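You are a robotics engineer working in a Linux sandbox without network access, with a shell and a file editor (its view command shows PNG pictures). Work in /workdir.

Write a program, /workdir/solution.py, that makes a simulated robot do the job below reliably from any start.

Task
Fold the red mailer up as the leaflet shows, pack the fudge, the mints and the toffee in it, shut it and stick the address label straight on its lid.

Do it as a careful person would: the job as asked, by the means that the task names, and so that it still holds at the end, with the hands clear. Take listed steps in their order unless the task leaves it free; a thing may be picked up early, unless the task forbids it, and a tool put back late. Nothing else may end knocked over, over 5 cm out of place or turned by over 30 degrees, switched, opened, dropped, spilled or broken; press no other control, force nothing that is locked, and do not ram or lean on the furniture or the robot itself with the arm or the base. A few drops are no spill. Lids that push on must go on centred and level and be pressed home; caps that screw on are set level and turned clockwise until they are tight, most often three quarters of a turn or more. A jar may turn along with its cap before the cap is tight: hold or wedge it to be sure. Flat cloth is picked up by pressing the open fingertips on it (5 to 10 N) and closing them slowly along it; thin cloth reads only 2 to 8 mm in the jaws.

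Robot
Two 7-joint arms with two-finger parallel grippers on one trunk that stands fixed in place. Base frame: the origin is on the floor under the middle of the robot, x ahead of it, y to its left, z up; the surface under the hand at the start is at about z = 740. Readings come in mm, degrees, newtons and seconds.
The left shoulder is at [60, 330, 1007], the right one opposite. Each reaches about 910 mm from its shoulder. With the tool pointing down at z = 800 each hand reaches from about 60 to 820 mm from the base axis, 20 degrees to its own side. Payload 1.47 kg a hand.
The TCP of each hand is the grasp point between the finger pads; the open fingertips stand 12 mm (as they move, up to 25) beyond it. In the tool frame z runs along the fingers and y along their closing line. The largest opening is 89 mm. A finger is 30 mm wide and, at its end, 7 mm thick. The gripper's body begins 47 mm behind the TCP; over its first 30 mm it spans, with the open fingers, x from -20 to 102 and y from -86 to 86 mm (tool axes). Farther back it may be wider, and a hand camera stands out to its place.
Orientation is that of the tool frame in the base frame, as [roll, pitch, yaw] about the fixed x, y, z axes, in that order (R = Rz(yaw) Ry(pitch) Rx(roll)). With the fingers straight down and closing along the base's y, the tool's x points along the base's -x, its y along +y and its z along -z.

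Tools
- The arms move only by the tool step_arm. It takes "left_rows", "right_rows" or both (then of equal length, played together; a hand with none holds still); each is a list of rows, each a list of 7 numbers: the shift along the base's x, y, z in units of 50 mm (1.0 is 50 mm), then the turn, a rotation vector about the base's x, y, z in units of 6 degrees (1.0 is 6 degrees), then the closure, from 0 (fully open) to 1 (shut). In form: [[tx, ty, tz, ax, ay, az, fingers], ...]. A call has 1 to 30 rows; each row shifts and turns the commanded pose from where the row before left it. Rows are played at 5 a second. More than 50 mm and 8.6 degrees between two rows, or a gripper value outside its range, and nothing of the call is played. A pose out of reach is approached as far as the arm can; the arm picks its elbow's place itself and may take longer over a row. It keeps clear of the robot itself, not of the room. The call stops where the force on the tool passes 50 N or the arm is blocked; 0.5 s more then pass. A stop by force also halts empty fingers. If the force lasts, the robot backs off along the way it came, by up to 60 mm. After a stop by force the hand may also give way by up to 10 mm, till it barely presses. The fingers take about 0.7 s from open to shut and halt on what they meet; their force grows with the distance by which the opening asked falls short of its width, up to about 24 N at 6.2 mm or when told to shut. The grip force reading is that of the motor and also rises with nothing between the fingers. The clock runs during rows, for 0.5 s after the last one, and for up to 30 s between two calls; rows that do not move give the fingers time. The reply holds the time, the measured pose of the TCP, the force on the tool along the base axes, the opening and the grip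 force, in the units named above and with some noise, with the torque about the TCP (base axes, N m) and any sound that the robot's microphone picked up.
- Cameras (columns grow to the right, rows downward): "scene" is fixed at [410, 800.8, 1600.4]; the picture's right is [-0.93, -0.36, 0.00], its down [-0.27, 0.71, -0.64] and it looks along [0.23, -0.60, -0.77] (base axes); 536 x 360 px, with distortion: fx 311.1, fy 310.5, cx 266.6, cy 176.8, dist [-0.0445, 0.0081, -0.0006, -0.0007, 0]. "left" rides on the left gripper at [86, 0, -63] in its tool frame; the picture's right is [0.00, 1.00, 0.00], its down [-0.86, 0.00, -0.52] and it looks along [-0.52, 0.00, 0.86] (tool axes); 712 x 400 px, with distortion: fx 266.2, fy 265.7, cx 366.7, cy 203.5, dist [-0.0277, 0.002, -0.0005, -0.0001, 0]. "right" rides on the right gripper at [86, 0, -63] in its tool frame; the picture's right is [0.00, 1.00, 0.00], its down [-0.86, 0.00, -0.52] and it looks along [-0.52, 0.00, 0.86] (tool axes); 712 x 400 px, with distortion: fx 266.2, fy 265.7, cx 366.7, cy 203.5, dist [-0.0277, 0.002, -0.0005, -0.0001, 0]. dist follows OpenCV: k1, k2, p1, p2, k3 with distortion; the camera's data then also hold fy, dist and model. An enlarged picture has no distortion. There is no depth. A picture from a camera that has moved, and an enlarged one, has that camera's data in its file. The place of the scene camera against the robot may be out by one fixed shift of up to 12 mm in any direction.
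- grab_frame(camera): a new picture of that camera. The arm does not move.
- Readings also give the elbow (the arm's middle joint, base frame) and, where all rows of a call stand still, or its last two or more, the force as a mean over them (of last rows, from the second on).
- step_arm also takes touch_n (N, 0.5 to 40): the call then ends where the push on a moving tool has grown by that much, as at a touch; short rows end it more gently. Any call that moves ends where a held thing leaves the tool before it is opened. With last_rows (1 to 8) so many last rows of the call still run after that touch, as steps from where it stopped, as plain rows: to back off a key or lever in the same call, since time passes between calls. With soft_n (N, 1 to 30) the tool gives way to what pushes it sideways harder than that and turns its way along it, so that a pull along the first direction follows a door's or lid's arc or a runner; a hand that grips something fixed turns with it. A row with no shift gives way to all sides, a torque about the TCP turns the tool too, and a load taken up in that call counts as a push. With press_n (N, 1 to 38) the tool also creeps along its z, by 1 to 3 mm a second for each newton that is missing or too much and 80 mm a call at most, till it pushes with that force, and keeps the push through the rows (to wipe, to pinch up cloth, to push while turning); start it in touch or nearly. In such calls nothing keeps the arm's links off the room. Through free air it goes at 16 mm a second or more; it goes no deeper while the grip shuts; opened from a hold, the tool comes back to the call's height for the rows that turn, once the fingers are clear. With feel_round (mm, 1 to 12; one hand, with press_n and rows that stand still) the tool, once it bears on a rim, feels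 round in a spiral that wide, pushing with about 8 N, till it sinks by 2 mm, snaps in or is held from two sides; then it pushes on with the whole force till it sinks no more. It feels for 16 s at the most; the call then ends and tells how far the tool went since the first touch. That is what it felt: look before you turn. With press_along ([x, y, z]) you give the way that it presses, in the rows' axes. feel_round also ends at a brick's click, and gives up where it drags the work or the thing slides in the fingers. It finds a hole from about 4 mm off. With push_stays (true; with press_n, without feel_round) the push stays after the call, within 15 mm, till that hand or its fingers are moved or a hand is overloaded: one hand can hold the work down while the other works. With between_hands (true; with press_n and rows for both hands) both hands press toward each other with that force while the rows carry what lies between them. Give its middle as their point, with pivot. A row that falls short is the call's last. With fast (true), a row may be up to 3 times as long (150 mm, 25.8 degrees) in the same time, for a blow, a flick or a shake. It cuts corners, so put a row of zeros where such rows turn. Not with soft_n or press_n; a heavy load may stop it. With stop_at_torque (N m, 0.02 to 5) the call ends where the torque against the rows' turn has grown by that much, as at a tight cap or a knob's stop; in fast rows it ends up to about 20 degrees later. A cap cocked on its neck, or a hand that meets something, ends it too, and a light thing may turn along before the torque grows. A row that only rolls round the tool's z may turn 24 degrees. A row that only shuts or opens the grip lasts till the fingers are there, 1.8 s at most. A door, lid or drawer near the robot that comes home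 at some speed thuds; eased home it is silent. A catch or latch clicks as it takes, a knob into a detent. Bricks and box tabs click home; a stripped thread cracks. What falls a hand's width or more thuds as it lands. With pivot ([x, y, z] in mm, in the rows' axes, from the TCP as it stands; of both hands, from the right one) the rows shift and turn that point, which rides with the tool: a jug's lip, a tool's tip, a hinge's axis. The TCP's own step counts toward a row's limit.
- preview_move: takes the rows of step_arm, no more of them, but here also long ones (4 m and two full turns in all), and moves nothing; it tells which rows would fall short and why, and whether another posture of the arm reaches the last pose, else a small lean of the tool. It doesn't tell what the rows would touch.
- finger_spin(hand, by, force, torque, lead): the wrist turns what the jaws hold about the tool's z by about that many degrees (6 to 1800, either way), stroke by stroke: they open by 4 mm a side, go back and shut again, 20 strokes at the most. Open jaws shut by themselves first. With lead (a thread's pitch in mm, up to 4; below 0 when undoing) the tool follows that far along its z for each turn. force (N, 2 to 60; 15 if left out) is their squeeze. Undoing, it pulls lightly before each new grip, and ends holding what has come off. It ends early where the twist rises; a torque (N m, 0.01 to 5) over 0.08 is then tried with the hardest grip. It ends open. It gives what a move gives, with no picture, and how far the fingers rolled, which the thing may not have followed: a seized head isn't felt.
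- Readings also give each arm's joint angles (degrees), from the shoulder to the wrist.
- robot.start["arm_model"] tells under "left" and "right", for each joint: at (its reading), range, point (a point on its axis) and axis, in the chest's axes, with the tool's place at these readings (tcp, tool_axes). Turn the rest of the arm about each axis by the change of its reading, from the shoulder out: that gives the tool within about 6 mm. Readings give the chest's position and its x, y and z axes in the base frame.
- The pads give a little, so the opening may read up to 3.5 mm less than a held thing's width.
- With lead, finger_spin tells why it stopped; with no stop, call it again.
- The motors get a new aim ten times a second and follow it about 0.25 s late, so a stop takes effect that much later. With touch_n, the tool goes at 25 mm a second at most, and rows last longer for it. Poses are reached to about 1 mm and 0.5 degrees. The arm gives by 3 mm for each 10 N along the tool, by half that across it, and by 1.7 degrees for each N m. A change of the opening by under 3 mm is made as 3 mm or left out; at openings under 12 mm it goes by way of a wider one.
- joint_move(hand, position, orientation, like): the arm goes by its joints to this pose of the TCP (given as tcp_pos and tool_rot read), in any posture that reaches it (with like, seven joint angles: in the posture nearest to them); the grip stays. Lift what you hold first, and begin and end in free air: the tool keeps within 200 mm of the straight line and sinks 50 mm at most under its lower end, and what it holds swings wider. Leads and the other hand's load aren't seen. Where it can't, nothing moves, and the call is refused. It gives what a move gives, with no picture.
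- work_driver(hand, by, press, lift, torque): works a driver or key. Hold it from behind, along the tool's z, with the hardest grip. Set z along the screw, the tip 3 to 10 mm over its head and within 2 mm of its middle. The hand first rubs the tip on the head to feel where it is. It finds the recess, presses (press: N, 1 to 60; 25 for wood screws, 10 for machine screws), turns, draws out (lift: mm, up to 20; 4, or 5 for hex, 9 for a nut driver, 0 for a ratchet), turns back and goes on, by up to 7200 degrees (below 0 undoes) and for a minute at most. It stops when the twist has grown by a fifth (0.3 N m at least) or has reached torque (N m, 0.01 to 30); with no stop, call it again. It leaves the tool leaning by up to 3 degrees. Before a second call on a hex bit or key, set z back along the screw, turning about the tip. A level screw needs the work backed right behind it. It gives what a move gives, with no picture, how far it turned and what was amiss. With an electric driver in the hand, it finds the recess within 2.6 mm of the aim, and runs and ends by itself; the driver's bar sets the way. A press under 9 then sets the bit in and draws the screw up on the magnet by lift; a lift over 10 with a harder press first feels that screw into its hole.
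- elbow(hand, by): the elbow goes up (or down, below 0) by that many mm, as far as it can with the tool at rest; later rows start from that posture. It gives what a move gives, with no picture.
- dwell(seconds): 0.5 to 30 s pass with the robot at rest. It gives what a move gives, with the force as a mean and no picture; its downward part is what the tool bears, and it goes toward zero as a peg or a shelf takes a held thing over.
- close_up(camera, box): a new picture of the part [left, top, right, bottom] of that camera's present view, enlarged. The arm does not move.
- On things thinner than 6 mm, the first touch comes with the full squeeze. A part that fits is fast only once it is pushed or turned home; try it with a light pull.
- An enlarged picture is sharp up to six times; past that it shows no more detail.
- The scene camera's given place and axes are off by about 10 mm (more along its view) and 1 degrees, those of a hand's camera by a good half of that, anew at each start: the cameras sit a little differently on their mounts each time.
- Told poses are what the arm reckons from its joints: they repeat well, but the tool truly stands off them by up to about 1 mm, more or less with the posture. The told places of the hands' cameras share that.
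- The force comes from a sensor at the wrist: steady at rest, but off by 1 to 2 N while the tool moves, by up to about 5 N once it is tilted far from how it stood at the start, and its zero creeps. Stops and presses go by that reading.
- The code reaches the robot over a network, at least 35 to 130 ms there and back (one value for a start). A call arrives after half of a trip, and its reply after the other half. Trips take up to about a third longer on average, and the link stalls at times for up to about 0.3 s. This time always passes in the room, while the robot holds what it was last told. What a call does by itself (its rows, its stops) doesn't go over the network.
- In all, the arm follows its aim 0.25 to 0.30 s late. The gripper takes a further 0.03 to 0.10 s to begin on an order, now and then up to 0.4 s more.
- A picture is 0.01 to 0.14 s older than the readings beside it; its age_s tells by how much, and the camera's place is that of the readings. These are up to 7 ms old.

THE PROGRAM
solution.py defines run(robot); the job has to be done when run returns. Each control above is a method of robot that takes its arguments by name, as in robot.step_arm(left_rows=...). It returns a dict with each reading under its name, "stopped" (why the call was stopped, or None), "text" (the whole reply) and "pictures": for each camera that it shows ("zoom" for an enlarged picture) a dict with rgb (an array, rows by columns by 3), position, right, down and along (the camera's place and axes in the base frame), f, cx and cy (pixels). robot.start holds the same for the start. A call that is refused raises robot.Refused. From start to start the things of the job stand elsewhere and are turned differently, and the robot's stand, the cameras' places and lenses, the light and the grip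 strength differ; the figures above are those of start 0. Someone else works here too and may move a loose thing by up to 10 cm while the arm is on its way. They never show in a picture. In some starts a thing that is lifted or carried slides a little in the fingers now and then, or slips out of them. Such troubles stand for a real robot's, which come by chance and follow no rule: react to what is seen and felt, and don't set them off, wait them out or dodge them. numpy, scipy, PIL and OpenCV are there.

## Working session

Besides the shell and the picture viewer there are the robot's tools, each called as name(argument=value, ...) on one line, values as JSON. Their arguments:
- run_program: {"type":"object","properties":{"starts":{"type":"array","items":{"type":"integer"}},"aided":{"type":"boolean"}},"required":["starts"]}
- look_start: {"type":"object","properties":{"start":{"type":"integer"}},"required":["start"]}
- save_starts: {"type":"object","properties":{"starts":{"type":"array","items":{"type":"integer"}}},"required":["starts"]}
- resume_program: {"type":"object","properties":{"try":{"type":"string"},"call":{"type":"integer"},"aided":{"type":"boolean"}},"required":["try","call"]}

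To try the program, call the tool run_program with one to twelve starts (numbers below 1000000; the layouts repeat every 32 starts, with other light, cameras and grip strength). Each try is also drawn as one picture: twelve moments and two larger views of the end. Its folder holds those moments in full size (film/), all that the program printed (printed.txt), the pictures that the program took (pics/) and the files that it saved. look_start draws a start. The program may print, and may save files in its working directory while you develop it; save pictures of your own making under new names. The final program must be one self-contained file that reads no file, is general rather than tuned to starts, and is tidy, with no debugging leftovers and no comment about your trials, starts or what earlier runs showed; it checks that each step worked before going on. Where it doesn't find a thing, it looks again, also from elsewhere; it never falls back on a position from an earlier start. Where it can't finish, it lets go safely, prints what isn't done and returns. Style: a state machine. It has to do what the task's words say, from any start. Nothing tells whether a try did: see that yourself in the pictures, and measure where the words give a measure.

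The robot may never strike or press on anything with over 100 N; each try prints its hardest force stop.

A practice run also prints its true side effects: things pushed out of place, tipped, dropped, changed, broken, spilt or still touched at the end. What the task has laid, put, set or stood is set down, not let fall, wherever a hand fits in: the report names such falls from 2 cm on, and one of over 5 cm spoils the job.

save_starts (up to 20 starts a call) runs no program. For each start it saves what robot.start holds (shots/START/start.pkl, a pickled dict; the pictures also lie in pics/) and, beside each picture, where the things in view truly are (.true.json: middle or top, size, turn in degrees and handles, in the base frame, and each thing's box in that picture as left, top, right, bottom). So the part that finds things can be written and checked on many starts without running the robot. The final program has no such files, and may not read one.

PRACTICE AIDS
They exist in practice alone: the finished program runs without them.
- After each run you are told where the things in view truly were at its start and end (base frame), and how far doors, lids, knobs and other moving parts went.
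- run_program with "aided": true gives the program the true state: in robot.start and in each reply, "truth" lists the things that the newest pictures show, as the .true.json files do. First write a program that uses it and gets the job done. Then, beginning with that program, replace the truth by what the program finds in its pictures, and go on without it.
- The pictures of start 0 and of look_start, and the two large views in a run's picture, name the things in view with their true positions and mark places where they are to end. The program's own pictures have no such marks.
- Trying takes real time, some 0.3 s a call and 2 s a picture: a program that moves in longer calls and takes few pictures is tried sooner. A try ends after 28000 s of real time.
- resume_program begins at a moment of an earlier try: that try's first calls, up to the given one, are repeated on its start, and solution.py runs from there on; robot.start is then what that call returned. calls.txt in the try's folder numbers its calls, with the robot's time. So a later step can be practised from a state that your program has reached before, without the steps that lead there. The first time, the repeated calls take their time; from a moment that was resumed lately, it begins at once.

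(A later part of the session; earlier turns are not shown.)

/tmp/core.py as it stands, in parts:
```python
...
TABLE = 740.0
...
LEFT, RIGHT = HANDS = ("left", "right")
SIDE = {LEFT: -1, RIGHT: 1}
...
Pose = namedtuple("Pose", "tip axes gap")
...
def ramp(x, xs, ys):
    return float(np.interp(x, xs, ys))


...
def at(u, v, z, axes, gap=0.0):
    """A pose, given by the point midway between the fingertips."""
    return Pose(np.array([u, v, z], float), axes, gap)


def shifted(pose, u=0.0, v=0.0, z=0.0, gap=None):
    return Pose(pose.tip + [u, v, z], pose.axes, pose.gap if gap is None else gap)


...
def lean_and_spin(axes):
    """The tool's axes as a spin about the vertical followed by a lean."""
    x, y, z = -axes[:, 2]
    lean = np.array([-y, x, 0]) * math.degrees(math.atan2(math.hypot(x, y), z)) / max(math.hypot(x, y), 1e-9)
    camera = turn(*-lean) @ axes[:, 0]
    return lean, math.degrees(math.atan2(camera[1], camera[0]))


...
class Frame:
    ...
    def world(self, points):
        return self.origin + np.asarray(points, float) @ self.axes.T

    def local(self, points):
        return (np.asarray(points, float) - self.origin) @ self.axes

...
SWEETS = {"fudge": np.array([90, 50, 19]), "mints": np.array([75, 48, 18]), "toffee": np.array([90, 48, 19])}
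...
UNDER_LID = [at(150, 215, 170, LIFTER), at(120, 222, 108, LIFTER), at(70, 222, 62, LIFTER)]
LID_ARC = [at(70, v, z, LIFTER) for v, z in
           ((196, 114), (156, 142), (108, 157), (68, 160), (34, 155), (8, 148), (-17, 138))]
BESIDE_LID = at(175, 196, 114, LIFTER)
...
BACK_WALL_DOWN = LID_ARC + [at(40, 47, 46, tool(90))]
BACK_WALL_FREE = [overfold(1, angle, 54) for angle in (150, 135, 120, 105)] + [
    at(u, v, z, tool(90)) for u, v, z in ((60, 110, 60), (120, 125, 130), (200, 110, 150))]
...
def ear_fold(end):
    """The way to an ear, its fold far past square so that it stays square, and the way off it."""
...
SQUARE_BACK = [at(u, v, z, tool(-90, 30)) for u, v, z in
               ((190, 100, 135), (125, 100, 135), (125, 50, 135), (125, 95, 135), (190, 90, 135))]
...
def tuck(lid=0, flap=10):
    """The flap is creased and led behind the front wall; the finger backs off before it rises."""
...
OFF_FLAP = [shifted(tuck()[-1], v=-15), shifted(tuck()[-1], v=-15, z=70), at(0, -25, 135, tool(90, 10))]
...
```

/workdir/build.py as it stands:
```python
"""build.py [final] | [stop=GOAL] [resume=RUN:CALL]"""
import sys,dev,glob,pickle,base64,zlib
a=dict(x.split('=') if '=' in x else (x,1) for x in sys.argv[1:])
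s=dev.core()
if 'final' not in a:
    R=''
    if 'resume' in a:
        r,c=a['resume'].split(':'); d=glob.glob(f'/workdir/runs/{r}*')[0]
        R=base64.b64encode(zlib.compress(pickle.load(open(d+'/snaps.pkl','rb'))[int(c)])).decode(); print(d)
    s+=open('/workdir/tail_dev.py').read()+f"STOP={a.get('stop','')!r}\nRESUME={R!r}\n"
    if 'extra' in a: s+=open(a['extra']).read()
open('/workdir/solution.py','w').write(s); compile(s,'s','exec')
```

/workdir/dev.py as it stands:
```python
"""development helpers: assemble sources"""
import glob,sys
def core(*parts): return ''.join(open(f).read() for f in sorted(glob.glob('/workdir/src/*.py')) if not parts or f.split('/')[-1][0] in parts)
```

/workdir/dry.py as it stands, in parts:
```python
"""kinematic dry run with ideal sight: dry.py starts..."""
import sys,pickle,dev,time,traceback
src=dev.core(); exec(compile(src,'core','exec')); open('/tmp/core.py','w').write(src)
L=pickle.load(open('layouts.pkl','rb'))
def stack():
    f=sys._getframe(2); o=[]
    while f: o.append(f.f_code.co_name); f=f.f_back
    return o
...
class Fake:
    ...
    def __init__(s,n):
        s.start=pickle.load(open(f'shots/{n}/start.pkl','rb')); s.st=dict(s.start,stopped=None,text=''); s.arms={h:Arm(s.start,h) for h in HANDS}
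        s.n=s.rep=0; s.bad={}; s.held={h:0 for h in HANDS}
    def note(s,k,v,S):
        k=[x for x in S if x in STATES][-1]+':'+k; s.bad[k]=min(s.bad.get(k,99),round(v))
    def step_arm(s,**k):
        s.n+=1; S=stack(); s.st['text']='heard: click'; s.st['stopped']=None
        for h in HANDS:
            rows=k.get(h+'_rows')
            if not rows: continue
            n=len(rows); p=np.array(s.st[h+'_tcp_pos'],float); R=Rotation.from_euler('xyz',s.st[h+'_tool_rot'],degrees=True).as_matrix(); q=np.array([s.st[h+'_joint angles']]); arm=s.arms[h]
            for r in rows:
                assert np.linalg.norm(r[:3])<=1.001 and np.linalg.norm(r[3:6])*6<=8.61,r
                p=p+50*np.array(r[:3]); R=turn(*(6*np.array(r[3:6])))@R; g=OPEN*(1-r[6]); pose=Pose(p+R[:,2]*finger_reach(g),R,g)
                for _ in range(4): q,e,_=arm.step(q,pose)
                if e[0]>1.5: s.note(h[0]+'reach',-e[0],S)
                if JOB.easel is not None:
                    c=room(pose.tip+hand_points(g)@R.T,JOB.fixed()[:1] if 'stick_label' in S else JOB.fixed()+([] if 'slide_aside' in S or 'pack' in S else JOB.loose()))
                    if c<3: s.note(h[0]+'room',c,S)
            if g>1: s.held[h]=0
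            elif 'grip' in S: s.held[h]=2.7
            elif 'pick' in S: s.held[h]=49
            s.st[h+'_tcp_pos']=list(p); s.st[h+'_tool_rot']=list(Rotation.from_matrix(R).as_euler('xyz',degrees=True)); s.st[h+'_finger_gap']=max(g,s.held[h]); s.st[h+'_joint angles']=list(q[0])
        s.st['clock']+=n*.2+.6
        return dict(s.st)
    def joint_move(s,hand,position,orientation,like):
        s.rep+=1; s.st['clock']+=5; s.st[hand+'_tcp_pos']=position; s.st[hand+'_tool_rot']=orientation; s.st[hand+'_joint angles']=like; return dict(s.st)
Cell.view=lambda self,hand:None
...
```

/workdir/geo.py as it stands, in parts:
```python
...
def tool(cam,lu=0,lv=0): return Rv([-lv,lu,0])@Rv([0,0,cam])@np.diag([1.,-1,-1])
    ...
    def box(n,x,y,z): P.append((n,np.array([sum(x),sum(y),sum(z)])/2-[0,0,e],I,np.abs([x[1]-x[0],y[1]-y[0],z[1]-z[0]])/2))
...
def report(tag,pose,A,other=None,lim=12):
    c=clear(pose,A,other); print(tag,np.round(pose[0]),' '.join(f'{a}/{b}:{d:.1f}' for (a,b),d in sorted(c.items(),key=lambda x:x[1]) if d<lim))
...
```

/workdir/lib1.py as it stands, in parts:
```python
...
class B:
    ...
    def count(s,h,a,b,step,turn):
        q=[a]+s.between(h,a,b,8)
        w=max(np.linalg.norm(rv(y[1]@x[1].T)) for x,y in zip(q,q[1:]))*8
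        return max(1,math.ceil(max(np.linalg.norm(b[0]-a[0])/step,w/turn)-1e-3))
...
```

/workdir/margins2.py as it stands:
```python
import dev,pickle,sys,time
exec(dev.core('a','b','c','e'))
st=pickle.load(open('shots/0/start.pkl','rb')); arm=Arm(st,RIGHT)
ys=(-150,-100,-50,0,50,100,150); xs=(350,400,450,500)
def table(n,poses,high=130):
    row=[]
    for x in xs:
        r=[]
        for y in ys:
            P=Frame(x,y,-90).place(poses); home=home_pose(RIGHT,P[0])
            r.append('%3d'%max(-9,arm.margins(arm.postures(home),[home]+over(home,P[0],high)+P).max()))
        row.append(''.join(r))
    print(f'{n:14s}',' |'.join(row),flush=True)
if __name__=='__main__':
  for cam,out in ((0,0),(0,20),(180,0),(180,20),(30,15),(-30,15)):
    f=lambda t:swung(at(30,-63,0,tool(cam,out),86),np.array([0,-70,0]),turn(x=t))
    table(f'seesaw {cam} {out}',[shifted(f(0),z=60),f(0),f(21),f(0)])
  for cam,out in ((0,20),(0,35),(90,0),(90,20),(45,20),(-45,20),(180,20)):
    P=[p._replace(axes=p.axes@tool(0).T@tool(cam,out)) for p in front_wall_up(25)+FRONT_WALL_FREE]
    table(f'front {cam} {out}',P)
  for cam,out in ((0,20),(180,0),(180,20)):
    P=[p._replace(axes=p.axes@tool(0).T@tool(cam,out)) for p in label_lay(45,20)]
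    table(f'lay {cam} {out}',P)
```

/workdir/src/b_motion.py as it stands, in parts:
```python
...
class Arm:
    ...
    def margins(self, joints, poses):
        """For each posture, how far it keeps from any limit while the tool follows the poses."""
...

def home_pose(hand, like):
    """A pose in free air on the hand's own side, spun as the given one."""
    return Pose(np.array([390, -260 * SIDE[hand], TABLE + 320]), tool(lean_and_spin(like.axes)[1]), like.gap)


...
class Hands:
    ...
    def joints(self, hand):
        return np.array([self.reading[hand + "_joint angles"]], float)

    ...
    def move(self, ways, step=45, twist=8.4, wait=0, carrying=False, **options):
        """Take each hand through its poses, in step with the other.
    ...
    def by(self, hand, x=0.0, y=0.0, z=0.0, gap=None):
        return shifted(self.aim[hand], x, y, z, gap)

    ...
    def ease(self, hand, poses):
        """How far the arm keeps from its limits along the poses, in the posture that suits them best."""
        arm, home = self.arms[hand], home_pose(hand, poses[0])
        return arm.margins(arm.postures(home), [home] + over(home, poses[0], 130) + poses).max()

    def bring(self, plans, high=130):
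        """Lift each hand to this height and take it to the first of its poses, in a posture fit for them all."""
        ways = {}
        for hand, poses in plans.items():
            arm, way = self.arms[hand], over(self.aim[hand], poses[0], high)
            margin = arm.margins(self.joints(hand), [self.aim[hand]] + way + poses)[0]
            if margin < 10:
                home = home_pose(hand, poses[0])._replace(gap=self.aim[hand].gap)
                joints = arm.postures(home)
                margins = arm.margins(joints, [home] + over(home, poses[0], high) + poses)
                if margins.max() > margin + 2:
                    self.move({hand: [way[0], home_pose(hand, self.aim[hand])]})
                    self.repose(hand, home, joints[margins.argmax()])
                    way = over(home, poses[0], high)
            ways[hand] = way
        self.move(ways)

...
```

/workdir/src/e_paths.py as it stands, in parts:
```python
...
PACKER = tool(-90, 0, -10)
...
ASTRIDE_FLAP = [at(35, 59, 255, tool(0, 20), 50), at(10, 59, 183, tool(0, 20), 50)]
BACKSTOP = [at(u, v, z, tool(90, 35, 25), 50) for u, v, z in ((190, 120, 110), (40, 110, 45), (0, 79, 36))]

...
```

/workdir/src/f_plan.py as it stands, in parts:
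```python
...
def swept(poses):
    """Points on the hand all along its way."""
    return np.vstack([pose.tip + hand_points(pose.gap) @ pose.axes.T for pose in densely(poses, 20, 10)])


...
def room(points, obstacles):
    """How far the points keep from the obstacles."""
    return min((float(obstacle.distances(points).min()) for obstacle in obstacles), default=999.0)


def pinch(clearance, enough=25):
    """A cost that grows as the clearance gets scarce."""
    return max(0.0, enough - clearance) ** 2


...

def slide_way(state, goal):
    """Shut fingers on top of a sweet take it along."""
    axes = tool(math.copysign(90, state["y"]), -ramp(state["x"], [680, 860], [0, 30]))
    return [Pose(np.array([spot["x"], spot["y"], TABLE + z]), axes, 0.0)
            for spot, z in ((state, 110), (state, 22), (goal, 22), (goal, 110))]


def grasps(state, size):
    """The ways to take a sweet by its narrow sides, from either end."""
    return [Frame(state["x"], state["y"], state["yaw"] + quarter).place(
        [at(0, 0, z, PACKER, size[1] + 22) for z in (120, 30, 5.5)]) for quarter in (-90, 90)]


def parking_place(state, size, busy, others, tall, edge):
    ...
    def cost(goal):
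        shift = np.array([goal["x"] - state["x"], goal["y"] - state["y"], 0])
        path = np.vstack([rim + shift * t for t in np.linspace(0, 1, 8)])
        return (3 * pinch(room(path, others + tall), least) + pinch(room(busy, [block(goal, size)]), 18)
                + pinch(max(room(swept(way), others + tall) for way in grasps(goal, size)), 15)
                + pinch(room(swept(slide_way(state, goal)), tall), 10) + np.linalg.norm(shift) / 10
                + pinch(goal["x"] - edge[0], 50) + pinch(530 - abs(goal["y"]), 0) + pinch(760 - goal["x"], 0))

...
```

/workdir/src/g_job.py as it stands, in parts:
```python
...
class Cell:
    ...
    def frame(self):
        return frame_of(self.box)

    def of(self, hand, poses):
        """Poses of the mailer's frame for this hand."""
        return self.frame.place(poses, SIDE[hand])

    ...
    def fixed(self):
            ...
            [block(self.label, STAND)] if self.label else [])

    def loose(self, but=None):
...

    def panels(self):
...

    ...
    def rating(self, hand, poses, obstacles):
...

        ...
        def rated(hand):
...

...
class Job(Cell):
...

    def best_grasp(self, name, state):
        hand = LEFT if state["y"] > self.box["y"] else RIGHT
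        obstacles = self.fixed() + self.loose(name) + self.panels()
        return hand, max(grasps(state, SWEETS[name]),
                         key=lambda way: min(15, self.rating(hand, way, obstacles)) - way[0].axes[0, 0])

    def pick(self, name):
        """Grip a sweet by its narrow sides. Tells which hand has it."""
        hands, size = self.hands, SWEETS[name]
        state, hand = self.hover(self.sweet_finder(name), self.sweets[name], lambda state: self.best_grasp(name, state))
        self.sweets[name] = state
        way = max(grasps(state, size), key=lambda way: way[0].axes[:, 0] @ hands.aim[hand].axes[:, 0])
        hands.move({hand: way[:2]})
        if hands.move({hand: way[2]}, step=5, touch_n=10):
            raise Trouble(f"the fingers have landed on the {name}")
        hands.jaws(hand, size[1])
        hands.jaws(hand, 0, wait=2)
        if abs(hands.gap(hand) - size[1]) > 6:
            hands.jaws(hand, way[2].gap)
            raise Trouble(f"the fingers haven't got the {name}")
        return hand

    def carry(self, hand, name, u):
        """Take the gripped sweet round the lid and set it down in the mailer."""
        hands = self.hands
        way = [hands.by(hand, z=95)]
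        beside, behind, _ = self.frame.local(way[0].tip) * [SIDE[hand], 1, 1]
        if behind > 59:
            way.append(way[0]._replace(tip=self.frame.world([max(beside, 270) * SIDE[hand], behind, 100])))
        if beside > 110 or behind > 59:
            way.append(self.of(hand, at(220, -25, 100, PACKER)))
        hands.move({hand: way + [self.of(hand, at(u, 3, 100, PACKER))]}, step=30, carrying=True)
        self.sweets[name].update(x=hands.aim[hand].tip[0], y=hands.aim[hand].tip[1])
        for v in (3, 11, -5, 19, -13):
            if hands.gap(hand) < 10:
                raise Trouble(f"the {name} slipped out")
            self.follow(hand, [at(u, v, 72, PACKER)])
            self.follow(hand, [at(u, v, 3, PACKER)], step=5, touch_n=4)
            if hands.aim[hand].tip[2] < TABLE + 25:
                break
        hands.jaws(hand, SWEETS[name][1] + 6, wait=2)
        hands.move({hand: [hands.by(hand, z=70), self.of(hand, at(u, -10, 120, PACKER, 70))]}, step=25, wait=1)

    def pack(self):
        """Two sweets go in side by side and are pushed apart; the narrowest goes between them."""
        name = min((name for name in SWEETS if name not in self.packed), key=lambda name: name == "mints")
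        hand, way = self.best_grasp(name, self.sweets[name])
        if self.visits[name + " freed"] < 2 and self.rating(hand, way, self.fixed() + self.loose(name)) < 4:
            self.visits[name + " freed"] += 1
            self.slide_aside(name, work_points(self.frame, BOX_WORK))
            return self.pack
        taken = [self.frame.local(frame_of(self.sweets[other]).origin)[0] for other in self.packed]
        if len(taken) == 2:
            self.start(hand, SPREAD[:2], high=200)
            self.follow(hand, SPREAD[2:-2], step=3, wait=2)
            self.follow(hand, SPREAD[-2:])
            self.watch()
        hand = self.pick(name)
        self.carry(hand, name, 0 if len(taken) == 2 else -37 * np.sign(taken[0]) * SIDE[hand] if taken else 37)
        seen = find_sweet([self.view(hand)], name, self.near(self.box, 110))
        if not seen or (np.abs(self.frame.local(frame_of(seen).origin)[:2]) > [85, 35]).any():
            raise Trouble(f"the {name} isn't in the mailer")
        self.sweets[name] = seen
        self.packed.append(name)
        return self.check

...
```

```bash
cd /workdir && python3 - <<'EOF'
s=open('dry.py').read()
s=s.replace("o.append(f.f_code.co_name); f=f.f_back","o.append(f.f_code.co_name); LN[f.f_code.co_name]=f.f_lineno; f=f.f_back").replace("def stack():","LN={}; V=os.environ.get('V')\ndef stack():").replace("import sys,","import os,sys,")
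s=s.replace("if e[0]>1.5: s.note(h[0]+'reach',-e[0],S)","""if e[0]>1.5:
                    if V and s.last!=s.n: print(h,[f'{x}:{LN[x]}' for x in S[2:-2]],q[0].round(),p.round()); s.last=s.n
                    s.note(h[0]+'reach',-e[0],S)""").replace("s.n=s.rep=0;","s.n=s.rep=s.last=0;")
s=s.replace("s.rep+=1;","s.rep+=1; V=='2' and print('  repose',hand,stack()[2:-2],np.round(s.st[hand+'_joint angles']),np.round(like));")
open('dry.py','w').write(s)
EOF
V=1 python3 dry.py 2 3 6 12 18 29 2>&1 | cut -c1-200 | grep -v check | head -40; V=2 python3 dry.py 0 | cut -c1-170
```

```text
left ['bring:318', 'start:1161', 'fold:1202', 'fold_ears:1430'] [-15. -32.  19. 133.  18.  76. 175.] [ 390.  243. 1045.]
right ['carry:1501', 'pack:1528'] [ -4. -27.  16. 163.  12.  33. 175.] [ 379. -277.  863.]
right ['follow:1157', 'carry:1506', 'pack:1528'] [-52. -59.  90. 133.  67.  59. 175.] [399. -37. 835.]
right ['follow:1157', 'carry:1507', 'pack:1528'] [-53. -61.  90. 133.  69.  60. 175.] [399. -37. 830.]
right ['carry:1511', 'pack:1528'] [-54. -66.  92. 133.  74.  62. 175.] [399. -37. 811.]
The mailer is packed, shut and labelled.
left ['bring:318', 'start:1161', 'fold:1202', 'fold_ears:1430'] [ 19. -22. -12. 139.  15.  55. 175.] [441. 233. 987.]
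right ['bring:322', 'hover:1128', 'slide_aside:1221', 'pack:1519'] [ 21.  56.  -4.  35.  -7.  61. 111.] [ 851.  -85. 1020.]
right ['bring:322', 'hover:1128', 'pick:1479', 'pack:1527'] [  21.   63.   18.   12.  -25.   99. -128.] [ 744.  -83. 1028.]
right ['pick:1482', 'pack:1527'] [  25.   91.   18.   -3.  -26.   91. -129.] [744. -83. 833.]
right ['pick:1483', 'pack:1527'] [  25.   97.   18.   -3.  -26.   88. -130.] [744. -83. 783.]
right ['jaws:295', 'pick:1485', 'pack:1527'] [  25.   99.   18.   -3.  -26.   87. -130.] [744. -83. 768.]
right ['jaws:295', 'pick:1486', 'pack:1527'] [  26.   99.   18.   -3.  -26.   87. -130.] [743. -83. 769.]
right ['carry:1501', 'pack:1528'] [  25.   97.   18.   -3.  -26.   89. -130.] [743. -83. 793.]
right ['follow:1157', 'carry:1506', 'pack:1528'] [  49.  118.   11.   -3.  -36.  153. -170.] [500.  -7. 835.]
right ['follow:1157', 'carry:1507', 'pack:1528'] [  50.  118.   11.   -3.  -36.  152. -170.] [500.  -7. 830.]
right ['jaws:295', 'carry:1510', 'pack:1528'] [  54.  118.   12.   -3.  -36.  146. -168.] [500.  -7. 764.]
right ['carry:1511', 'pack:1528'] [  55.  118.   12.   -3.  -37.  147. -170.] [500.  -7. 787.]
left ['carry:1501', 'pack:1528'] [ 86. -48. -85. 135. -55.  56. 175.] [493. 344. 864.]
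left ['follow:1157', 'carry:1506', 'pack:1528'] [ 91.  30. -58. 120.  32.  39. 175.] [500.  30. 835.]
left ['follow:1157', 'carry:1507', 'pack:1528'] [ 98.  40. -67. 118.  46.  44. 175.] [500.  30. 830.]
left ['carry:1511', 'pack:1528'] [102.  56. -75. 117.  64.  54. 175.] [500.  30. 811.]
The mailer is packed, shut and labelled.
left ['bring:318', 'look:1093', 'look_round:1097', 'survey:1302'] [ -48.  -20.   51.  113.   16.   80. -175.] [ 471.  240. 1062.]
left ['carry:1501', 'pack:1528'] [100. -47. -90. 130. -54.  56. 175.] [518. 289. 863.]
left ['follow:1157', 'carry:1506', 'pack:1528'] [ 12.   9.  28. 131. -19.  34. 175.] [439.  30. 835.]
left ['follow:1157', 'carry:1507', 'pack:1528'] [ 19.  10.  21. 131. -19.  33. 175.] [439.  30. 830.]
left ['jaws:295', 'carry:1510', 'pack:1528'] [110.  53. -70. 127.  68.  45. 175.] [439.  30. 764.]
left ['carry:1511', 'pack:1528'] [113.  54. -75. 127.  67.  49. 175.] [439.  30. 787.]
The mailer is packed, shut and labelled.
left ['bring:318', 'look:1093', 'look_round:1097', 'survey:1302'] [-13. -29.  13. 126.   6.  82. 175.] [ 395.  302. 1069.]
right ['bring:318', 'start:1161', 'fold:1202', 'fold_ears:1430'] [ 23. -22. -13. 139.  14.  54. 175.] [ 441. -218.  987.]
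The mailer is packed, shut and labelled.
12 calls 242 clock 664 reposes 26 B 500 0 {'survey:lreach': -23, 'fold_ears:rreach': -41} 7s
right ['bring:318', 'start:1161', 'fold:1202', 'fold_ears:1430'] [ 29. -27. -19. 146.  15.  48. 175.] [ 421. -209.  968.]
left ['carry:1501', 'pack:1528'] [ -5.  10.  14. 126.  -3.  34. 175.] [565. 248. 863.]
left ['follow:1157', 'carry:1506', 'pack:1528'] [-64. -54.  96. 126.  63.  55. 175.] [449.  37. 835.]
left ['follow:1157', 'carry:1507', 'pack:1528'] [-64. -56.  96. 126.  64.  56. 175.] [449.  37. 830.]
left ['carry:1511', 'pack:1528'] [-64. -58.  95. 126.  66.  58. 175.] [449.  37. 834.]
left ['carry:1501', 'pack:1528'] [ 75. -54. -79. 142. -59.  60. 175.] [454. 365. 864.]
  repose right ['look', 'look_round', 'survey'] [  -7.  -29.   15.  126.    7.   82. -175.] [ 104.  -67.  -48.  121.  -46.  109. -119.]
  repose right ['place_blank'] [ 63. -37. -37. 125. -21.  87. 124.] [ 17. -28.  -4. 126.  -2.  82.  99.]
  repose left ['start', 'crease_back'] [ 42. -30. -22. 125. -11.  83. 114.] [  97.  -61.  -48.  122.  -42.  104. -123.]
  repose left ['look', 'watch', 'check'] [  97.  -59.  -47.  120.  -41.  104. -124.] [ 90. -53. -47. 121. -36.  99. 140.]
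  repose right ['start', 'crease_front'] [ 18. -28.  -4. 126.  -2.  82. 104.] [ 104.  -67.  -48.  121.  -46.  109. -119.]
  repose right ['look', 'watch', 'check'] [ 101.  -63.  -47.  119.  -43.  108. -121.] [ 90. -53. -47. 121. -36.  99. 140.]
  repose right ['start', 'fold', 'fold_ears'] [ 88. -53. -47. 123. -36.  97. 140.] [  89.  -53.  -47.  123.  -36.   98. -130.]
  repose right ['look', 'watch', 'check'] [  82.  -47.  -45.  121.  -31.   95. -135.] [ 90. -53. -47. 121. -36.  99. 140.]
  repose left ['start', 'fold', 'fold_ears'] [ 81. -47. -45. 124. -31.  93. 135.] [  89.  -53.  -47.  123.  -36.   98. -130.]
  repose left ['look', 'watch', 'check'] [  82.  -47.  -45.  121.  -31.   95. -135.] [ 90. -53. -47. 121. -36.  99. 140.]
  repose left ['start', 'fold_side'] [ 89. -53. -47. 123. -36.  97. 140.] [  89.  -53.  -47.  123.  -36.   98. -130.]
  repose left ['look', 'watch', 'check'] [  97.  -59.  -47.  120.  -40.  104. -125.] [ 90. -53. -47. 120. -36.  99. 140.]
  repose right ['start', 'fold_side'] [ 86. -51. -47. 123. -34.  96. 138.] [  89.  -53.  -47.  123.  -36.   98. -130.]
  repose right ['look', 'watch', 'check'] [  97.  -59.  -47.  120.  -40.  104. -125.] [ 90. -53. -47. 120. -36.  99. 140.]
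  repose left ['hover', 'pick', 'pack'] [ 88. -52. -47. 123. -36.  97. 139.] [ 104.  -67.  -48.  121.  -46.  109. -121.]
  repose left ['look', 'watch', 'check'] [ 114.  -76.  -45.  118.  -52.  119. -111.] [ 89. -53. -47. 122. -36.  98. 140.]
  repose right ['hover', 'pick', 'pack'] [ 89. -53. -47. 123. -36.  98. 140.] [ 104.  -67.  -48.  121.  -46.  109. -140.]
  repose right ['look', 'watch', 'check'] [ 109.  -71.  -46.  119.  -48.  114. -115.] [ 89. -53. -47. 122. -36.  98. 140.]
  repose left ['start', 'pack'] [ 88. -53. -47. 123. -36.  97. 140.] [  47.  -31.  -26.  125.  -13.   84. -154.]
  repose left ['look', 'watch', 'pack'] [  47.  -31.  -26.  124.  -13.   85. -155.] [ 90. -53. -47. 121. -36.  99. 140.]
  repose left ['look', 'watch', 'check'] [ 123.  -83.  -41.  117.  -56.  128. -105.] [ 89. -53. -47. 122. -36.  98. 140.]
  repose right ['start', 'fold', 'fold_wing'] [ 88. -53. -47. 123. -36.  97. 140.] [  89.  -53.  -47.  123.  -36.   98. -130.]
  repose right ['look', 'watch', 'check'] [  86.  -50.  -46.  121.  -34.   97. -132.] [ 90. -53. -47. 121. -36.  99. 140.]
  repose left ['start', 'fold', 'fold_wing'] [ 87. -51. -47. 123. -35.  96. 139.] [  89.  -53.  -47.  123.  -36.   98. -130.]
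  repose left ['look', 'watch', 'check'] [  86.  -50.  -46.  121.  -34.   97. -132.] [ 90. -53. -47. 121. -36.  99. 140.]
  repose right ['hover', 'stick_label'] [ 83. -49. -46. 123. -33.  94. 136.] [ -7. -29.  15. 126.   7.  82. 151.]
  repose right ['stick_label'] [ -9. -29.  16. 126.   8.  82. 150.] [ 89. -53. -47. 123. -36.  98. -74.]
The mailer is packed, shut and labelled.
0 calls 252 clock 683 reposes 27 B 450 0 {} 8s
```

```bash
cd /workdir && sed -n '60,100p' geo.py | cut -c1-200; cat > t.py <<'EOF'
import margins2
from margins2 import *
margins2.xs=(400,500,530,550); margins2.ys=(-60,-30,0,30,60)
for u,out,back in ((0,35,25),(0,45,22),(15,48,18),(30,50,15)):
    table(f'stop{u},{out},{back}',[at(a,v,z,tool(90,out,back),50) for a,v,z in ((190,110,110),(u+40,105,45),(u,79,36))])
for b in (-10,-20): table(f'pack{b}',[at(210,-25,90,tool(-90,0,b)),at(-37,3,90,tool(-90,0,b)),at(-37,3,5,tool(-90,0,b))])
table('tuck',tuck()+OFF_FLAP)
table('lift',UNDER_LID+LID_ARC)
table('back',[BESIDE_LID]+BACK_WALL_DOWN+BACK_WALL_FREE)
table('ears',[p for l in ear_fold(1)+ear_fold(-1) for p in l]+SQUARE_BACK)
EOF
python3 t.py
```

```text
    g=np.linspace(-1,1,7); G=np.stack(np.meshgrid(g,g,g),-1).reshape(-1,3); G=G[np.abs(G).max(1)==1]
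    return np.vstack([np.asarray(tip)+(c+(G*h)@A.T)@R.T for n,c,A,h in parts(gap)])
def clear(pose,A=None,other=None,pts=None):
    """{(part,panel):distance}"""
    tip,R,gap=pose; pts=dict(pts or panels(A)); out={}
    if other is not None: pts['HAND']=cloud(*other)
    names=list(pts); allp=(np.vstack([pts[k] for k in names])-tip)@R; idx=np.cumsum([0]+[len(pts[k]) for k in names])[:-1]
    for n,c,X,h in parts(gap):
        q=np.abs((allp-c)@X)-h; d=np.linalg.norm(np.maximum(q,0),axis=1)+np.minimum(q.max(1),0)
        for k,m in zip(names,np.minimum.reduceat(d,idx)): out[n,k]=min(out.get((n,k),1e9),m-(0 if k=='HAND' else 1.35))
        out[n,'table']=min(out.get((n,'table'),1e9),(np.asarray(tip)+corners(c,X,h)@R.T)[:,2].min())
    return out
def report(tag,pose,A,other=None,lim=12):
    c=clear(pose,A,other); print(tag,np.round(pose[0]),' '.join(f'{a}/{b}:{d:.1f}' for (a,b),d in sorted(c.items(),key=lambda x:x[1]) if d<lim))
def draw(states,path='pics/g.png',az=(-60,),el=25,s=1.2,size=(420,400)):
    rows=[]
    for a in az:
        ims=[]
        for A,poses in states:
            ca,sa=cs(a); ce,se=cs(el); w=np.array([ca*ce,sa*ce,se]); r=np.array([-sa,ca,0]); up=np.cross(w,r)
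            im=np.full((size[1],size[0],3),255,'u1'); F=[]
            for k,(sh,o,x,y) in frames(A).items():
                P=np.array([o+p[0]*x+p[1]*y for p in SH[sh]]); F.append((-1e3 if P[:,2].max()<4 else P.mean(0)@w,P,(60,60,220)))
            for tip,R,gap in poses:
                for n,c,X,h in parts(gap):
                    if n!='wrist': P=np.asarray(tip)+corners(c,X,h)@R.T; F.append((P.mean(0)@w,P,(70,70,70) if n!='body' else (200,200,200)))
            for d,P,col in sorted(F,key=lambda f:f[0]):
                q=np.stack([size[0]/2+(P@r)*s,size[1]*.8-(P@up)*s],1).astype('i4'); q=cv2.convexHull(q) if len(P)==8 and col[2]!=220 else q
                o=im.copy(); cv2.fillPoly(o,[q],col); im=cv2.addWeighted(o,.6,im,.4,0); cv2.polylines(im,[q],True,(0,0,0))
            ims.append(im)
        rows.append(np.hstack(ims))
    cv2.imwrite(path,np.vstack(rows))
stop0,35,25     30 30 30 30 30 | 30 30 30 30 30 | 25 28 29 25 19 | -9 -9  0  0 -9
stop0,45,22     30 30 30 30 30 | 30 30 30 30 30 | 30 30 30 30 30 | 21 25 27 27 23
stop15,48,18    30 30 30 30 30 | 30 30 30 30 30 | 30 30 30 30 30 | 30 30 30 30 30
stop30,50,15    30 30 30 30 30 | 30 30 30 30 30 | 30 30 30 30 30 | 30 30 30 30 30
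pack-10         23 21 19 20 20 | 24 18 18 14 11 | 22 17 13 12  8 | 21 15  9 10  8
pack-20         14 15 15 16 18 | 26 20 20 18 14 | 25 20 18 14 11 | 24 18 15 12  9
tuck            30 30 30 30 30 | 30 30 30 30 30 | 30 30 30 30 30 | 30 30 30 30 30
lift            28 29 30 30 30 | 30 30 30 30 30 | 30 30 30 28 25 | 15 18 15 11  0
back            28 29 30 30 30 | 30 30 30 30 30 | 30 30 30 30 30 | 30 30 30 30 28
ears            12 14 16 19 20 | 14 17 21 22 14 | 13 15 18 20 13 | 11 14 16 18 11
```

```bash
cd /workdir && python3 - <<'EOF'
import geo,numpy as np
A=dict(front=90,back=90,Lfront=90,Rfront=90,Lback=90,Rback=90,Lwing=90,Rwing=90,Louter=90,Ltop=86,Linner=94,Router=90,Rtop=86,Rinner=94)
for u,out,back in ((0,35,25),(0,45,22),(10,45,23),(10,42,25)):
    geo.report((u,out,back),(np.array([u,79,36.]),geo.tool(90,out,back),50),A)
    geo.report((u,out,back),(np.array([u,79,36.]),geo.tool(90,out,back),50),{**A,'lid':-6})
EOF
python3 - <<'EOF'
def edit(f,*pairs):
    s=open('/workdir/src/'+f).read()
    for a,b in zip(pairs[::2],pairs[1::2]):
        assert s.count(a)==1,(s.count(a),a)
        s=s.replace(a,b)
    open('/workdir/src/'+f,'w').write(s)
import inspect
open('/workdir/ed.py','w').write('''def edit(f,*pairs):
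    p='/workdir/'+('src/' if f[1]=='_' else '')+f; s=open(p).read()
    for a,b in zip(pairs[::2],pairs[1::2]):
        assert s.count(a)==1,(s.count(a),a)
        s=s.replace(a,b)
    open(p,'w').write(s)
''')
edit('b_motion.py','''def home_pose(hand, like):
    """A pose in free air on the hand's own side, spun as the given one."""
    return Pose(np.array([390, -260 * SIDE[hand], TABLE + 320]), tool(lean_and_spin(like.axes)[1]), like.gap)''',
'''def home_pose(hand, like, spin=0):
    """A pose in free air on the hand's own side, spun about as the given one."""
    return Pose(np.array([390, -260 * SIDE[hand], TABLE + 320]), tool(lean_and_spin(like.axes)[1] + spin), like.gap)''',
'''            if margin < 10:''','''            if margin < 8:''',
'''                    self.move({hand: [way[0], home_pose(hand, self.aim[hand])]})
''','''                    self.move({hand: max(([way[0], home_pose(hand, self.aim[hand], spin)] for spin in (0, 35, -35)),
                                         key=lambda out: min(8, arm.margins(self.joints(hand), out)[0]))})
''')
edit('f_plan.py','''def slide_way(state, goal):''','''def stretch(state):
    """How far a thing lies from the nearer shoulder."""
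    return math.hypot(state["x"] - 60, abs(state["y"]) - 330)


def slide_way(state, goal):''',
'''-ramp(state["x"], [680, 860], [0, 30]))''','''-ramp(stretch(state), [600, 830], [0, 35]))''',
'''pinch(760 - goal["x"], 0))''','''pinch(620 - stretch(goal), 0))''')
edit('g_job.py','''    def best_grasp(self, name, state):
        hand = LEFT if state["y"] > self.box["y"] else RIGHT
        obstacles = self.fixed() + self.loose(name) + self.panels()
        return hand, max(grasps(state, SWEETS[name]),
                         key=lambda way: min(15, self.rating(hand, way, obstacles)) - way[0].axes[0, 0])
''','''    def carry_way(self, hand, grasp, u):
        """From a grasp round the upright lid to above a place in the mailer."""
        way = [shifted(grasp, z=95, gap=0)]
        beside, behind, _ = self.frame.local(grasp.tip) * [SIDE[hand], 1, 1]
        if behind > 59:
            way.append(way[0]._replace(tip=self.frame.world([max(beside, 270) * SIDE[hand], behind, 100])))
        if beside > 110 or behind > 59:
            way.append(self.of(hand, at(220, -25, 100, PACKER)))
        return way + [self.of(hand, at(u, 3, 100, PACKER))]

    def best_grasp(self, name, state):
        """The hand for a sweet, its way down to it and into the mailer, and how much room that leaves."""
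        hand = LEFT if state["y"] > self.box["y"] else RIGHT
        obstacles = self.fixed() + self.loose(name) + self.panels()
        ways = [(way + self.carry_way(hand, way[-1], 0), room(swept(way), obstacles))
                for way in grasps(state, SWEETS[name])]
        return hand, *max(((way, min(clearance, self.hands.ease(hand, way))) for way, clearance in ways),
                          key=lambda rated: min(15, rated[1]) - rated[0][0].axes[0, 0])
''',
'''lambda state: self.best_grasp(name, state))''','''lambda state: self.best_grasp(name, state)[:2])''',
'''        way = [hands.by(hand, z=95)]
        beside, behind, _ = self.frame.local(way[0].tip) * [SIDE[hand], 1, 1]
        if behind > 59:
            way.append(way[0]._replace(tip=self.frame.world([max(beside, 270) * SIDE[hand], behind, 100])))
        if beside > 110 or behind > 59:
            way.append(self.of(hand, at(220, -25, 100, PACKER)))
        hands.move({hand: way + [self.of(hand, at(u, 3, 100, PACKER))]}, step=30, carrying=True)
''','''        hands.move({hand: self.carry_way(hand, hands.aim[hand], u)}, step=30, carrying=True)
''',
'''        """Take the gripped sweet round the lid and set it down in the mailer."""''','''        """Set the gripped sweet down in the mailer; if it meets a wall, try a little to either side."""''',
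'''        hand, way = self.best_grasp(name, self.sweets[name])
        if self.visits[name + " freed"] < 2 and self.rating(hand, way, self.fixed() + self.loose(name)) < 4:''',
'''        hand, _, rating = self.best_grasp(name, self.sweets[name])
        if rating < 4 and self.visits[name + " freed"] < 2:''')
edit('e_paths.py','''BACKSTOP = [at(u, v, z, tool(90, 35, 25), 50) for u, v, z in ((190, 120, 110), (40, 110, 45), (0, 79, 36))]''',
'''BACKSTOP = [at(u, v, z, tool(90, 42, 25), 50) for u, v, z in ((190, 100, 120), (50, 100, 45), (5, 79, 36))]''')
EOF
(python3 dry.py $(seq 1 16) > /tmp/d1.txt & python3 dry.py $(seq 17 31) > /tmp/d2.txt; wait); cat /tmp/d1.txt /tmp/d2.txt | grep -v '^The mailer' | grep -v '{}' | cut -c1-230
```

```text
(0, 35, 25) [ 0. 79. 36.] pad/back:1.5 block/lid:3.7 block/Rwing:7.1 pad/lid:8.8
(0, 35, 25) [ 0. 79. 36.] block/lid:-2.1 block/Rwing:0.7 pad/back:1.5 block/flap:8.7 pad/lid:8.8
(0, 45, 22) [ 0. 79. 36.] block/Rwing:-2.8 block/lid:-2.6 pad/back:0.9 pad/lid:8.3 pad/table:9.2
(0, 45, 22) [ 0. 79. 36.] block/Rwing:-7.4 block/lid:-7.3 pad/back:0.9 pad/lid:8.3 pad/table:9.2 block/flap:11.5
(10, 45, 23) [10. 79. 36.] pad/back:0.3 block/Rwing:0.5 block/lid:0.5 pad/lid:8.6 pad/table:9.1
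(10, 45, 23) [10. 79. 36.] block/Rwing:-5.1 block/lid:-5.1 pad/back:0.3 pad/lid:8.6 pad/table:9.1
(10, 42, 25) [10. 79. 36.] pad/back:1.0 block/lid:4.0 block/Rwing:4.0 pad/lid:8.9 pad/table:9.8
(10, 42, 25) [10. 79. 36.] block/lid:-2.4 block/Rwing:-2.1 pad/back:1.0 pad/lid:8.9 pad/table:9.8
1 calls 261 clock 702 reposes 28 B 352 0 {'fold_ears:lroom': -1} 12s
3 calls 249 clock 668 reposes 23 B 501 30 {'pack:rreach': -6, 'pack:rroom': 3} 8s
8 calls 248 clock 659 reposes 24 B 500 0 {'pack:lreach': -449, 'check:lreach': -474} 8s
11 calls 274 clock 698 reposes 24 B 450 40 {'pack:rroom': 2} 12s
15 calls 266 clock 728 reposes 30 B 415 0 {'place_blank:rroom': -1} 9s
16 calls 270 clock 717 reposes 28 B 440 20 {'place_blank:rreach': -2} 11s
22 calls 270 clock 714 reposes 28 B 410 0 {'pack:rroom': -2} 12s
24 calls 254 clock 675 reposes 22 B 550 0 {'stick_label:rreach': -11} 9s
30 calls 253 clock 684 reposes 27 B 425 0 {'check:lreach': -21} 9s
```

```bash
cd /workdir && sed -i 's/(5, 79, 36)/(10, 79, 36)/' src/e_paths.py && V=1 python3 dry.py 8 30 24 | cut -c1-200 | grep -v "^The" | awk '!s[$1$2$3]++' | head -12; python3 build.py
```

```text
left ['bring:323', 'hover:1134', 'pick:1498', 'pack:1540'] [ -0.  60.  10.  15. -17. 111. -54.] [ 729.  360. 1028.]
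left ['pick:1501', 'pack:1540'] [  2.  84.  12.  -3. -20. 107. -55.] [729. 360. 878.]
left ['pick:1502', 'pack:1540'] [  3.  99.  12.  -3. -20. 105. -56.] [729. 360. 783.]
left ['jaws:295', 'pick:1504', 'pack:1540'] [  3. 101.  12.  -3. -20. 104. -56.] [729. 360. 768.]
left ['jaws:295', 'pick:1505', 'pack:1540'] [  3. 100.  12.  -3. -20. 104. -56.] [729. 360. 769.]
left ['carry:1514', 'pack:1541'] [  3.  97.  12.  -3. -20. 105. -56.] [729. 360. 793.]
left ['follow:1163', 'carry:1519', 'pack:1541'] [  46.  118.    8.   -3.  -26.  156. -162.] [499.  -0. 835.]
left ['follow:1163', 'carry:1520', 'pack:1541'] [  47.  118.    7.   -3.  -26.  155. -162.] [499.  -0. 830.]
left ['jaws:295', 'carry:1523', 'pack:1541'] [  49.  118.    7.   -3.  -27.  148. -161.] [499.  -0. 764.]
left ['carry:1524', 'pack:1541'] [  49.  118.    7.   -3.  -28.  150. -162.] [499.  -0. 787.]
left ['bring:318', 'look:1099', 'watch:1110', 'check:1289'] [  48.  118.    4.   -3.  -31.  159. -165.] [487.  -0. 888.]
8 calls 248 clock 659 reposes 24 B 500 0 {'pack:lreach': -449, 'check:lreach': -474} 8s
```

run_program(starts=[0,4], aided=true)

```text
start 0: the program ran to its end; ended at 7 s after 4 calls; force stops 0; side effects: none; picture: runs/052_start0/film.png
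truly, at the start (base frame, mm): red mailer middle [525.0, 89.0, 741.0], turned -85.0 degrees; fudge middle [573.0, 452.0, 749.0], turned 178.0 degrees; red mailer inside top [529.0, 90.0, 743.0], turned -85.0 degrees; mints middle [502.0, 538.0, 749.0], turned -22.0 degrees; toffee middle [504.0, -200.0, 749.0], turned -159.0 degrees; address label middle [749.0, -229.0, 810.0], turned -56.0 degrees; red mailer right wall top middle [540.0, -75.0, 741.0], turned to 0.0 degrees (shut 90.0, open 0.0); red mailer right outer wall middle [537.0, -43.0, 741.0], turned to -0.0 degrees (shut 90.0, open 0.0); red mailer right inner wall middle [543.0, -107.0, 741.0], turned to 0.0 degrees (shut 90.0, open 0.0); red mailer right back ear middle [623.0, -28.0, 741.0], turned to 0.0 degrees (shut 90.0, open 0.0); red mailer right front ear middle [450.0, -44.0, 741.0], turned to -0.0 degrees (shut 90.0, open 0.0); red mailer left front ear middle [426.0, 206.0, 741.0], turned to -0.0 degrees (shut 90.0, open 0.0); red mailer right lid wing middle [710.0, -7.0, 741.0], turned to 0.0 degrees (shut 90.0, open 0.0); red mailer back wall middle [612.0, 97.0, 741.0], turned to -0.0 degrees (shut 90.0, open 0.0); red mailer front wall middle [437.0, 81.0, 741.0], turned to 0.0 degrees (shut 90.0, open 0.0); red mailer left inner wall middle [506.0, 285.0, 741.0], turned to 0.0 degrees (shut 90.0, open 0.0)
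truly, at the end (base frame, mm): red mailer middle [525.0, 89.0, 741.0], turned -85.0 degrees; fudge middle [573.0, 452.0, 749.0], turned 178.0 degrees; red mailer inside top [529.0, 90.0, 743.0], turned -85.0 degrees; mints middle [502.0, 538.0, 749.0], turned -22.0 degrees; toffee middle [504.0, -200.0, 749.0], turned -159.0 degrees; address label middle [749.0, -229.0, 810.0], turned -56.0 degrees; red mailer left front ear middle [426.0, 206.0, 741.0], turned to -0.0 degrees (shut 90.0, open 0.0); red mailer left wall top middle [509.0, 253.0, 741.0], turned to 0.0 degrees (shut 90.0, open 0.0); red mailer left outer wall middle [512.0, 221.0, 741.0], turned to -0.0 degrees (shut 90.0, open 0.0); red mailer left inner wall middle [506.0, 285.0, 741.0], turned to 0.0 degrees (shut 90.0, open 0.0); red mailer front wall middle [437.0, 81.0, 741.0], turned to 0.0 degrees (shut 90.0, open 0.0); red mailer right front ear middle [450.0, -44.0, 741.0], turned to -0.0 degrees (shut 90.0, open 0.0); red mailer right inner wall middle [543.0, -107.0, 741.0], turned to 0.0 degrees (shut 90.0, open 0.0); red mailer left back ear middle [599.0, 223.0, 741.0], turned to 0.0 degrees (shut 90.0, open 0.0); red mailer right wall top middle [540.0, -75.0, 741.0], turned to 0.0 degrees (shut 90.0, open 0.0); red mailer right outer wall middle [537.0, -43.0, 741.0], turned to -0.0 degrees (shut 90.0, open 0.0)
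truly, parts that move: red mailer right wall top turns from 90 (shut) to 0 (open) degrees: 0 at the start, 0 to 0 on the way, 0 at the end; red mailer right outer wall turns from 90 (shut) to 0 (open) degrees: -0 at the start, -0 to -0 on the way, -0 at the end; red mailer right inner wall turns from 90 (shut) to 0 (open) degrees: 0 at the start, 0 to 0 on the way, 0 at the end; red mailer right back ear turns from 90 (shut) to 0 (open) degrees: 0 at the start, 0 to 0 on the way, 0 at the end; red mailer right front ear turns from 90 (shut) to 0 (open) degrees: -0 at the start, -0 to -0 on the way, -0 at the end; red mailer left front ear turns from 90 (shut) to 0 (open) degrees: -0 at the start, -0 to -0 on the way, -0 at the end; red mailer right lid wing turns from 90 (shut) to 0 (open) degrees: 0 at the start, 0 to 0 on the way, 0 at the end; red mailer back wall turns from 90 (shut) to 0 (open) degrees: -0 at the start, -0 to -0 on the way, -0 at the end
0 0s survey
~~^^
  File "solution.py", line 1258, in run
    state = state()
  File "solution.py", line 1701, in wrapped
    return f(*a, **k)
  File "solution.py", line 1308, in survey
    views = self.look_round(SURVEY)
  File "solution.py", line 1103, in look_round
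    return [view for pose in poses for view in self.look({hand: ROOM.place(pose, SIDE[hand]) for hand in HANDS}, 290)]
                                               ~~~~~~~~~^^^^^^^^^^^^^^^^^^^^^^^^^^^^^^^^^^^^^^^^^^^^^^^^^^^^^^^^^^^^^
  File "solution.py", line 1100, in look
    return [self.view(hand) for hand in poses]
            ~~~~~~~~~^^^^^^
  File "solution.py", line 1096, in view
    return View(self.robot.grab_frame(camera=hand)["pictures"][hand], self.mounts[hand])
                ~~~~~~~~~~~~~~~~~~~~~^^^^^^^^^^^^^
  File "solution.py", line 1646, in call
    s.clock = r["clock"]
              ~^^^^^^^^^
KeyError: 'clock'

end 4 6.7

start 4: the program ran to its end; ended at 2 s after 2 calls; force stops 0; side effects: none; picture: runs/052_start4/film.png
truly, at the start (base frame, mm): red mailer middle [411.0, -45.0, 741.0], turned -61.0 degrees; fudge middle [419.0, 270.0, 749.0], turned -141.0 degrees; red mailer inside top [414.0, -43.0, 743.0], turned -61.0 degrees; mints middle [574.0, 265.0, 749.0], turned -159.0 degrees; toffee middle [344.0, -304.0, 749.0], turned -110.0 degrees; address label middle [680.0, -353.0, 810.0], turned -82.0 degrees; red mailer left outer wall middle [347.0, 72.0, 741.0], turned to -0.0 degrees (shut 90.0, open 0.0); red mailer left wall top middle [332.0, 100.0, 741.0], turned to 0.0 degrees (shut 90.0, open 0.0); red mailer left back ear middle [427.0, 107.0, 741.0], turned to 0.0 degrees (shut 90.0, open 0.0); red mailer right front ear middle [395.0, -197.0, 741.0], turned to -0.0 degrees (shut 90.0, open 0.0); red mailer left inner wall middle [317.0, 128.0, 741.0], turned to 0.0 degrees (shut 90.0, open 0.0); red mailer right outer wall middle [474.0, -161.0, 741.0], turned to -0.0 degrees (shut 90.0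, open 0.0); red mailer right wall top middle [489.0, -190.0, 741.0], turned to 0.0 degrees (shut 90.0, open 0.0); red mailer right inner wall middle [505.0, -218.0, 741.0], turned to 0.0 degrees (shut 90.0, open 0.0); red mailer left front ear middle [274.0, 25.0, 741.0], turned to -0.0 degrees (shut 90.0, open 0.0); red mailer front wall middle [334.0, -87.0, 741.0], turned to 0.0 degrees (shut 90.0, open 0.0)
truly, at the end (base frame, mm): red mailer middle [411.0, -45.0, 741.0], turned -61.0 degrees; fudge middle [419.0, 270.0, 749.0], turned -141.0 degrees; red mailer inside top [414.0, -43.0, 743.0], turned -61.0 degrees; mints middle [574.0, 265.0, 749.0], turned -159.0 degrees; toffee middle [344.0, -304.0, 749.0], turned -110.0 degrees; address label middle [680.0, -353.0, 810.0], turned -82.0 degrees; red mailer right front ear middle [395.0, -197.0, 741.0], turned to -0.0 degrees (shut 90.0, open 0.0); red mailer left inner wall middle [317.0, 128.0, 741.0], turned to 0.0 degrees (shut 90.0, open 0.0); red mailer right outer wall middle [474.0, -161.0, 741.0], turned to -0.0 degrees (shut 90.0, open 0.0); red mailer right wall top middle [489.0, -190.0, 741.0], turned to 0.0 degrees (shut 90.0, open 0.0); red mailer right inner wall middle [505.0, -218.0, 741.0], turned to 0.0 degrees (shut 90.0, open 0.0); red mailer left back ear middle [427.0, 107.0, 741.0], turned to 0.0 degrees (shut 90.0, open 0.0); red mailer left wall top middle [332.0, 100.0, 741.0], turned to 0.0 degrees (shut 90.0, open 0.0); red mailer front wall middle [334.0, -87.0, 741.0], turned to 0.0 degrees (shut 90.0, open 0.0); red mailer left outer wall middle [347.0, 72.0, 741.0], turned to -0.0 degrees (shut 90.0, open 0.0); red mailer left lid wing middle [511.0, 139.0, 741.0], turned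 to 0.0 degrees (shut 90.0, open 0.0)
truly, parts that move: red mailer left outer wall turns from 90 (shut) to 0 (open) degrees: -0 at the start, -0 to -0 on the way, -0 at the end; red mailer left wall top turns from 90 (shut) to 0 (open) degrees: 0 at the start, 0 to 0 on the way, 0 at the end; red mailer left back ear turns from 90 (shut) to 0 (open) degrees: 0 at the start, 0 to 0 on the way, 0 at the end; red mailer right front ear turns from 90 (shut) to 0 (open) degrees: -0 at the start, -0 to -0 on the way, -0 at the end; red mailer left inner wall turns from 90 (shut) to 0 (open) degrees: 0 at the start, 0 to 0 on the way, 0 at the end; red mailer right outer wall turns from 90 (shut) to 0 (open) degrees: -0 at the start, -0 to -0 on the way, -0 at the end; red mailer right wall top turns from 90 (shut) to 0 (open) degrees: 0 at the start, 0 to 0 on the way, 0 at the end; red mailer right inner wall turns from 90 (shut) to 0 (open) degrees: 0 at the start, 0 to 0 on the way, 0 at the end
0 0s survey
~~^^
  File "solution.py", line 1258, in run
    state = state()
  File "solution.py", line 1701, in wrapped
    return f(*a, **k)
  File "solution.py", line 1308, in survey
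    views = self.look_round(SURVEY)
  File "solution.py", line 1103, in look_round
    return [view for pose in poses for view in self.look({hand: ROOM.place(pose, SIDE[hand]) for hand in HANDS}, 290)]
                                               ~~~~~~~~~^^^^^^^^^^^^^^^^^^^^^^^^^^^^^^^^^^^^^^^^^^^^^^^^^^^^^^^^^^^^^
  File "solution.py", line 1100, in look
    return [self.view(hand) for hand in poses]
            ~~~~~~~~~^^^^^^
  File "solution.py", line 1096, in view
    return View(self.robot.grab_frame(camera=hand)["pictures"][hand], self.mounts[hand])
                ~~~~~~~~~~~~~~~~~~~~~^^^^^^^^^^^^^
  File "solution.py", line 1646, in call
    s.clock = r["clock"]
              ~^^^^^^^^^
KeyError: 'clock'

end 2 1.6
```

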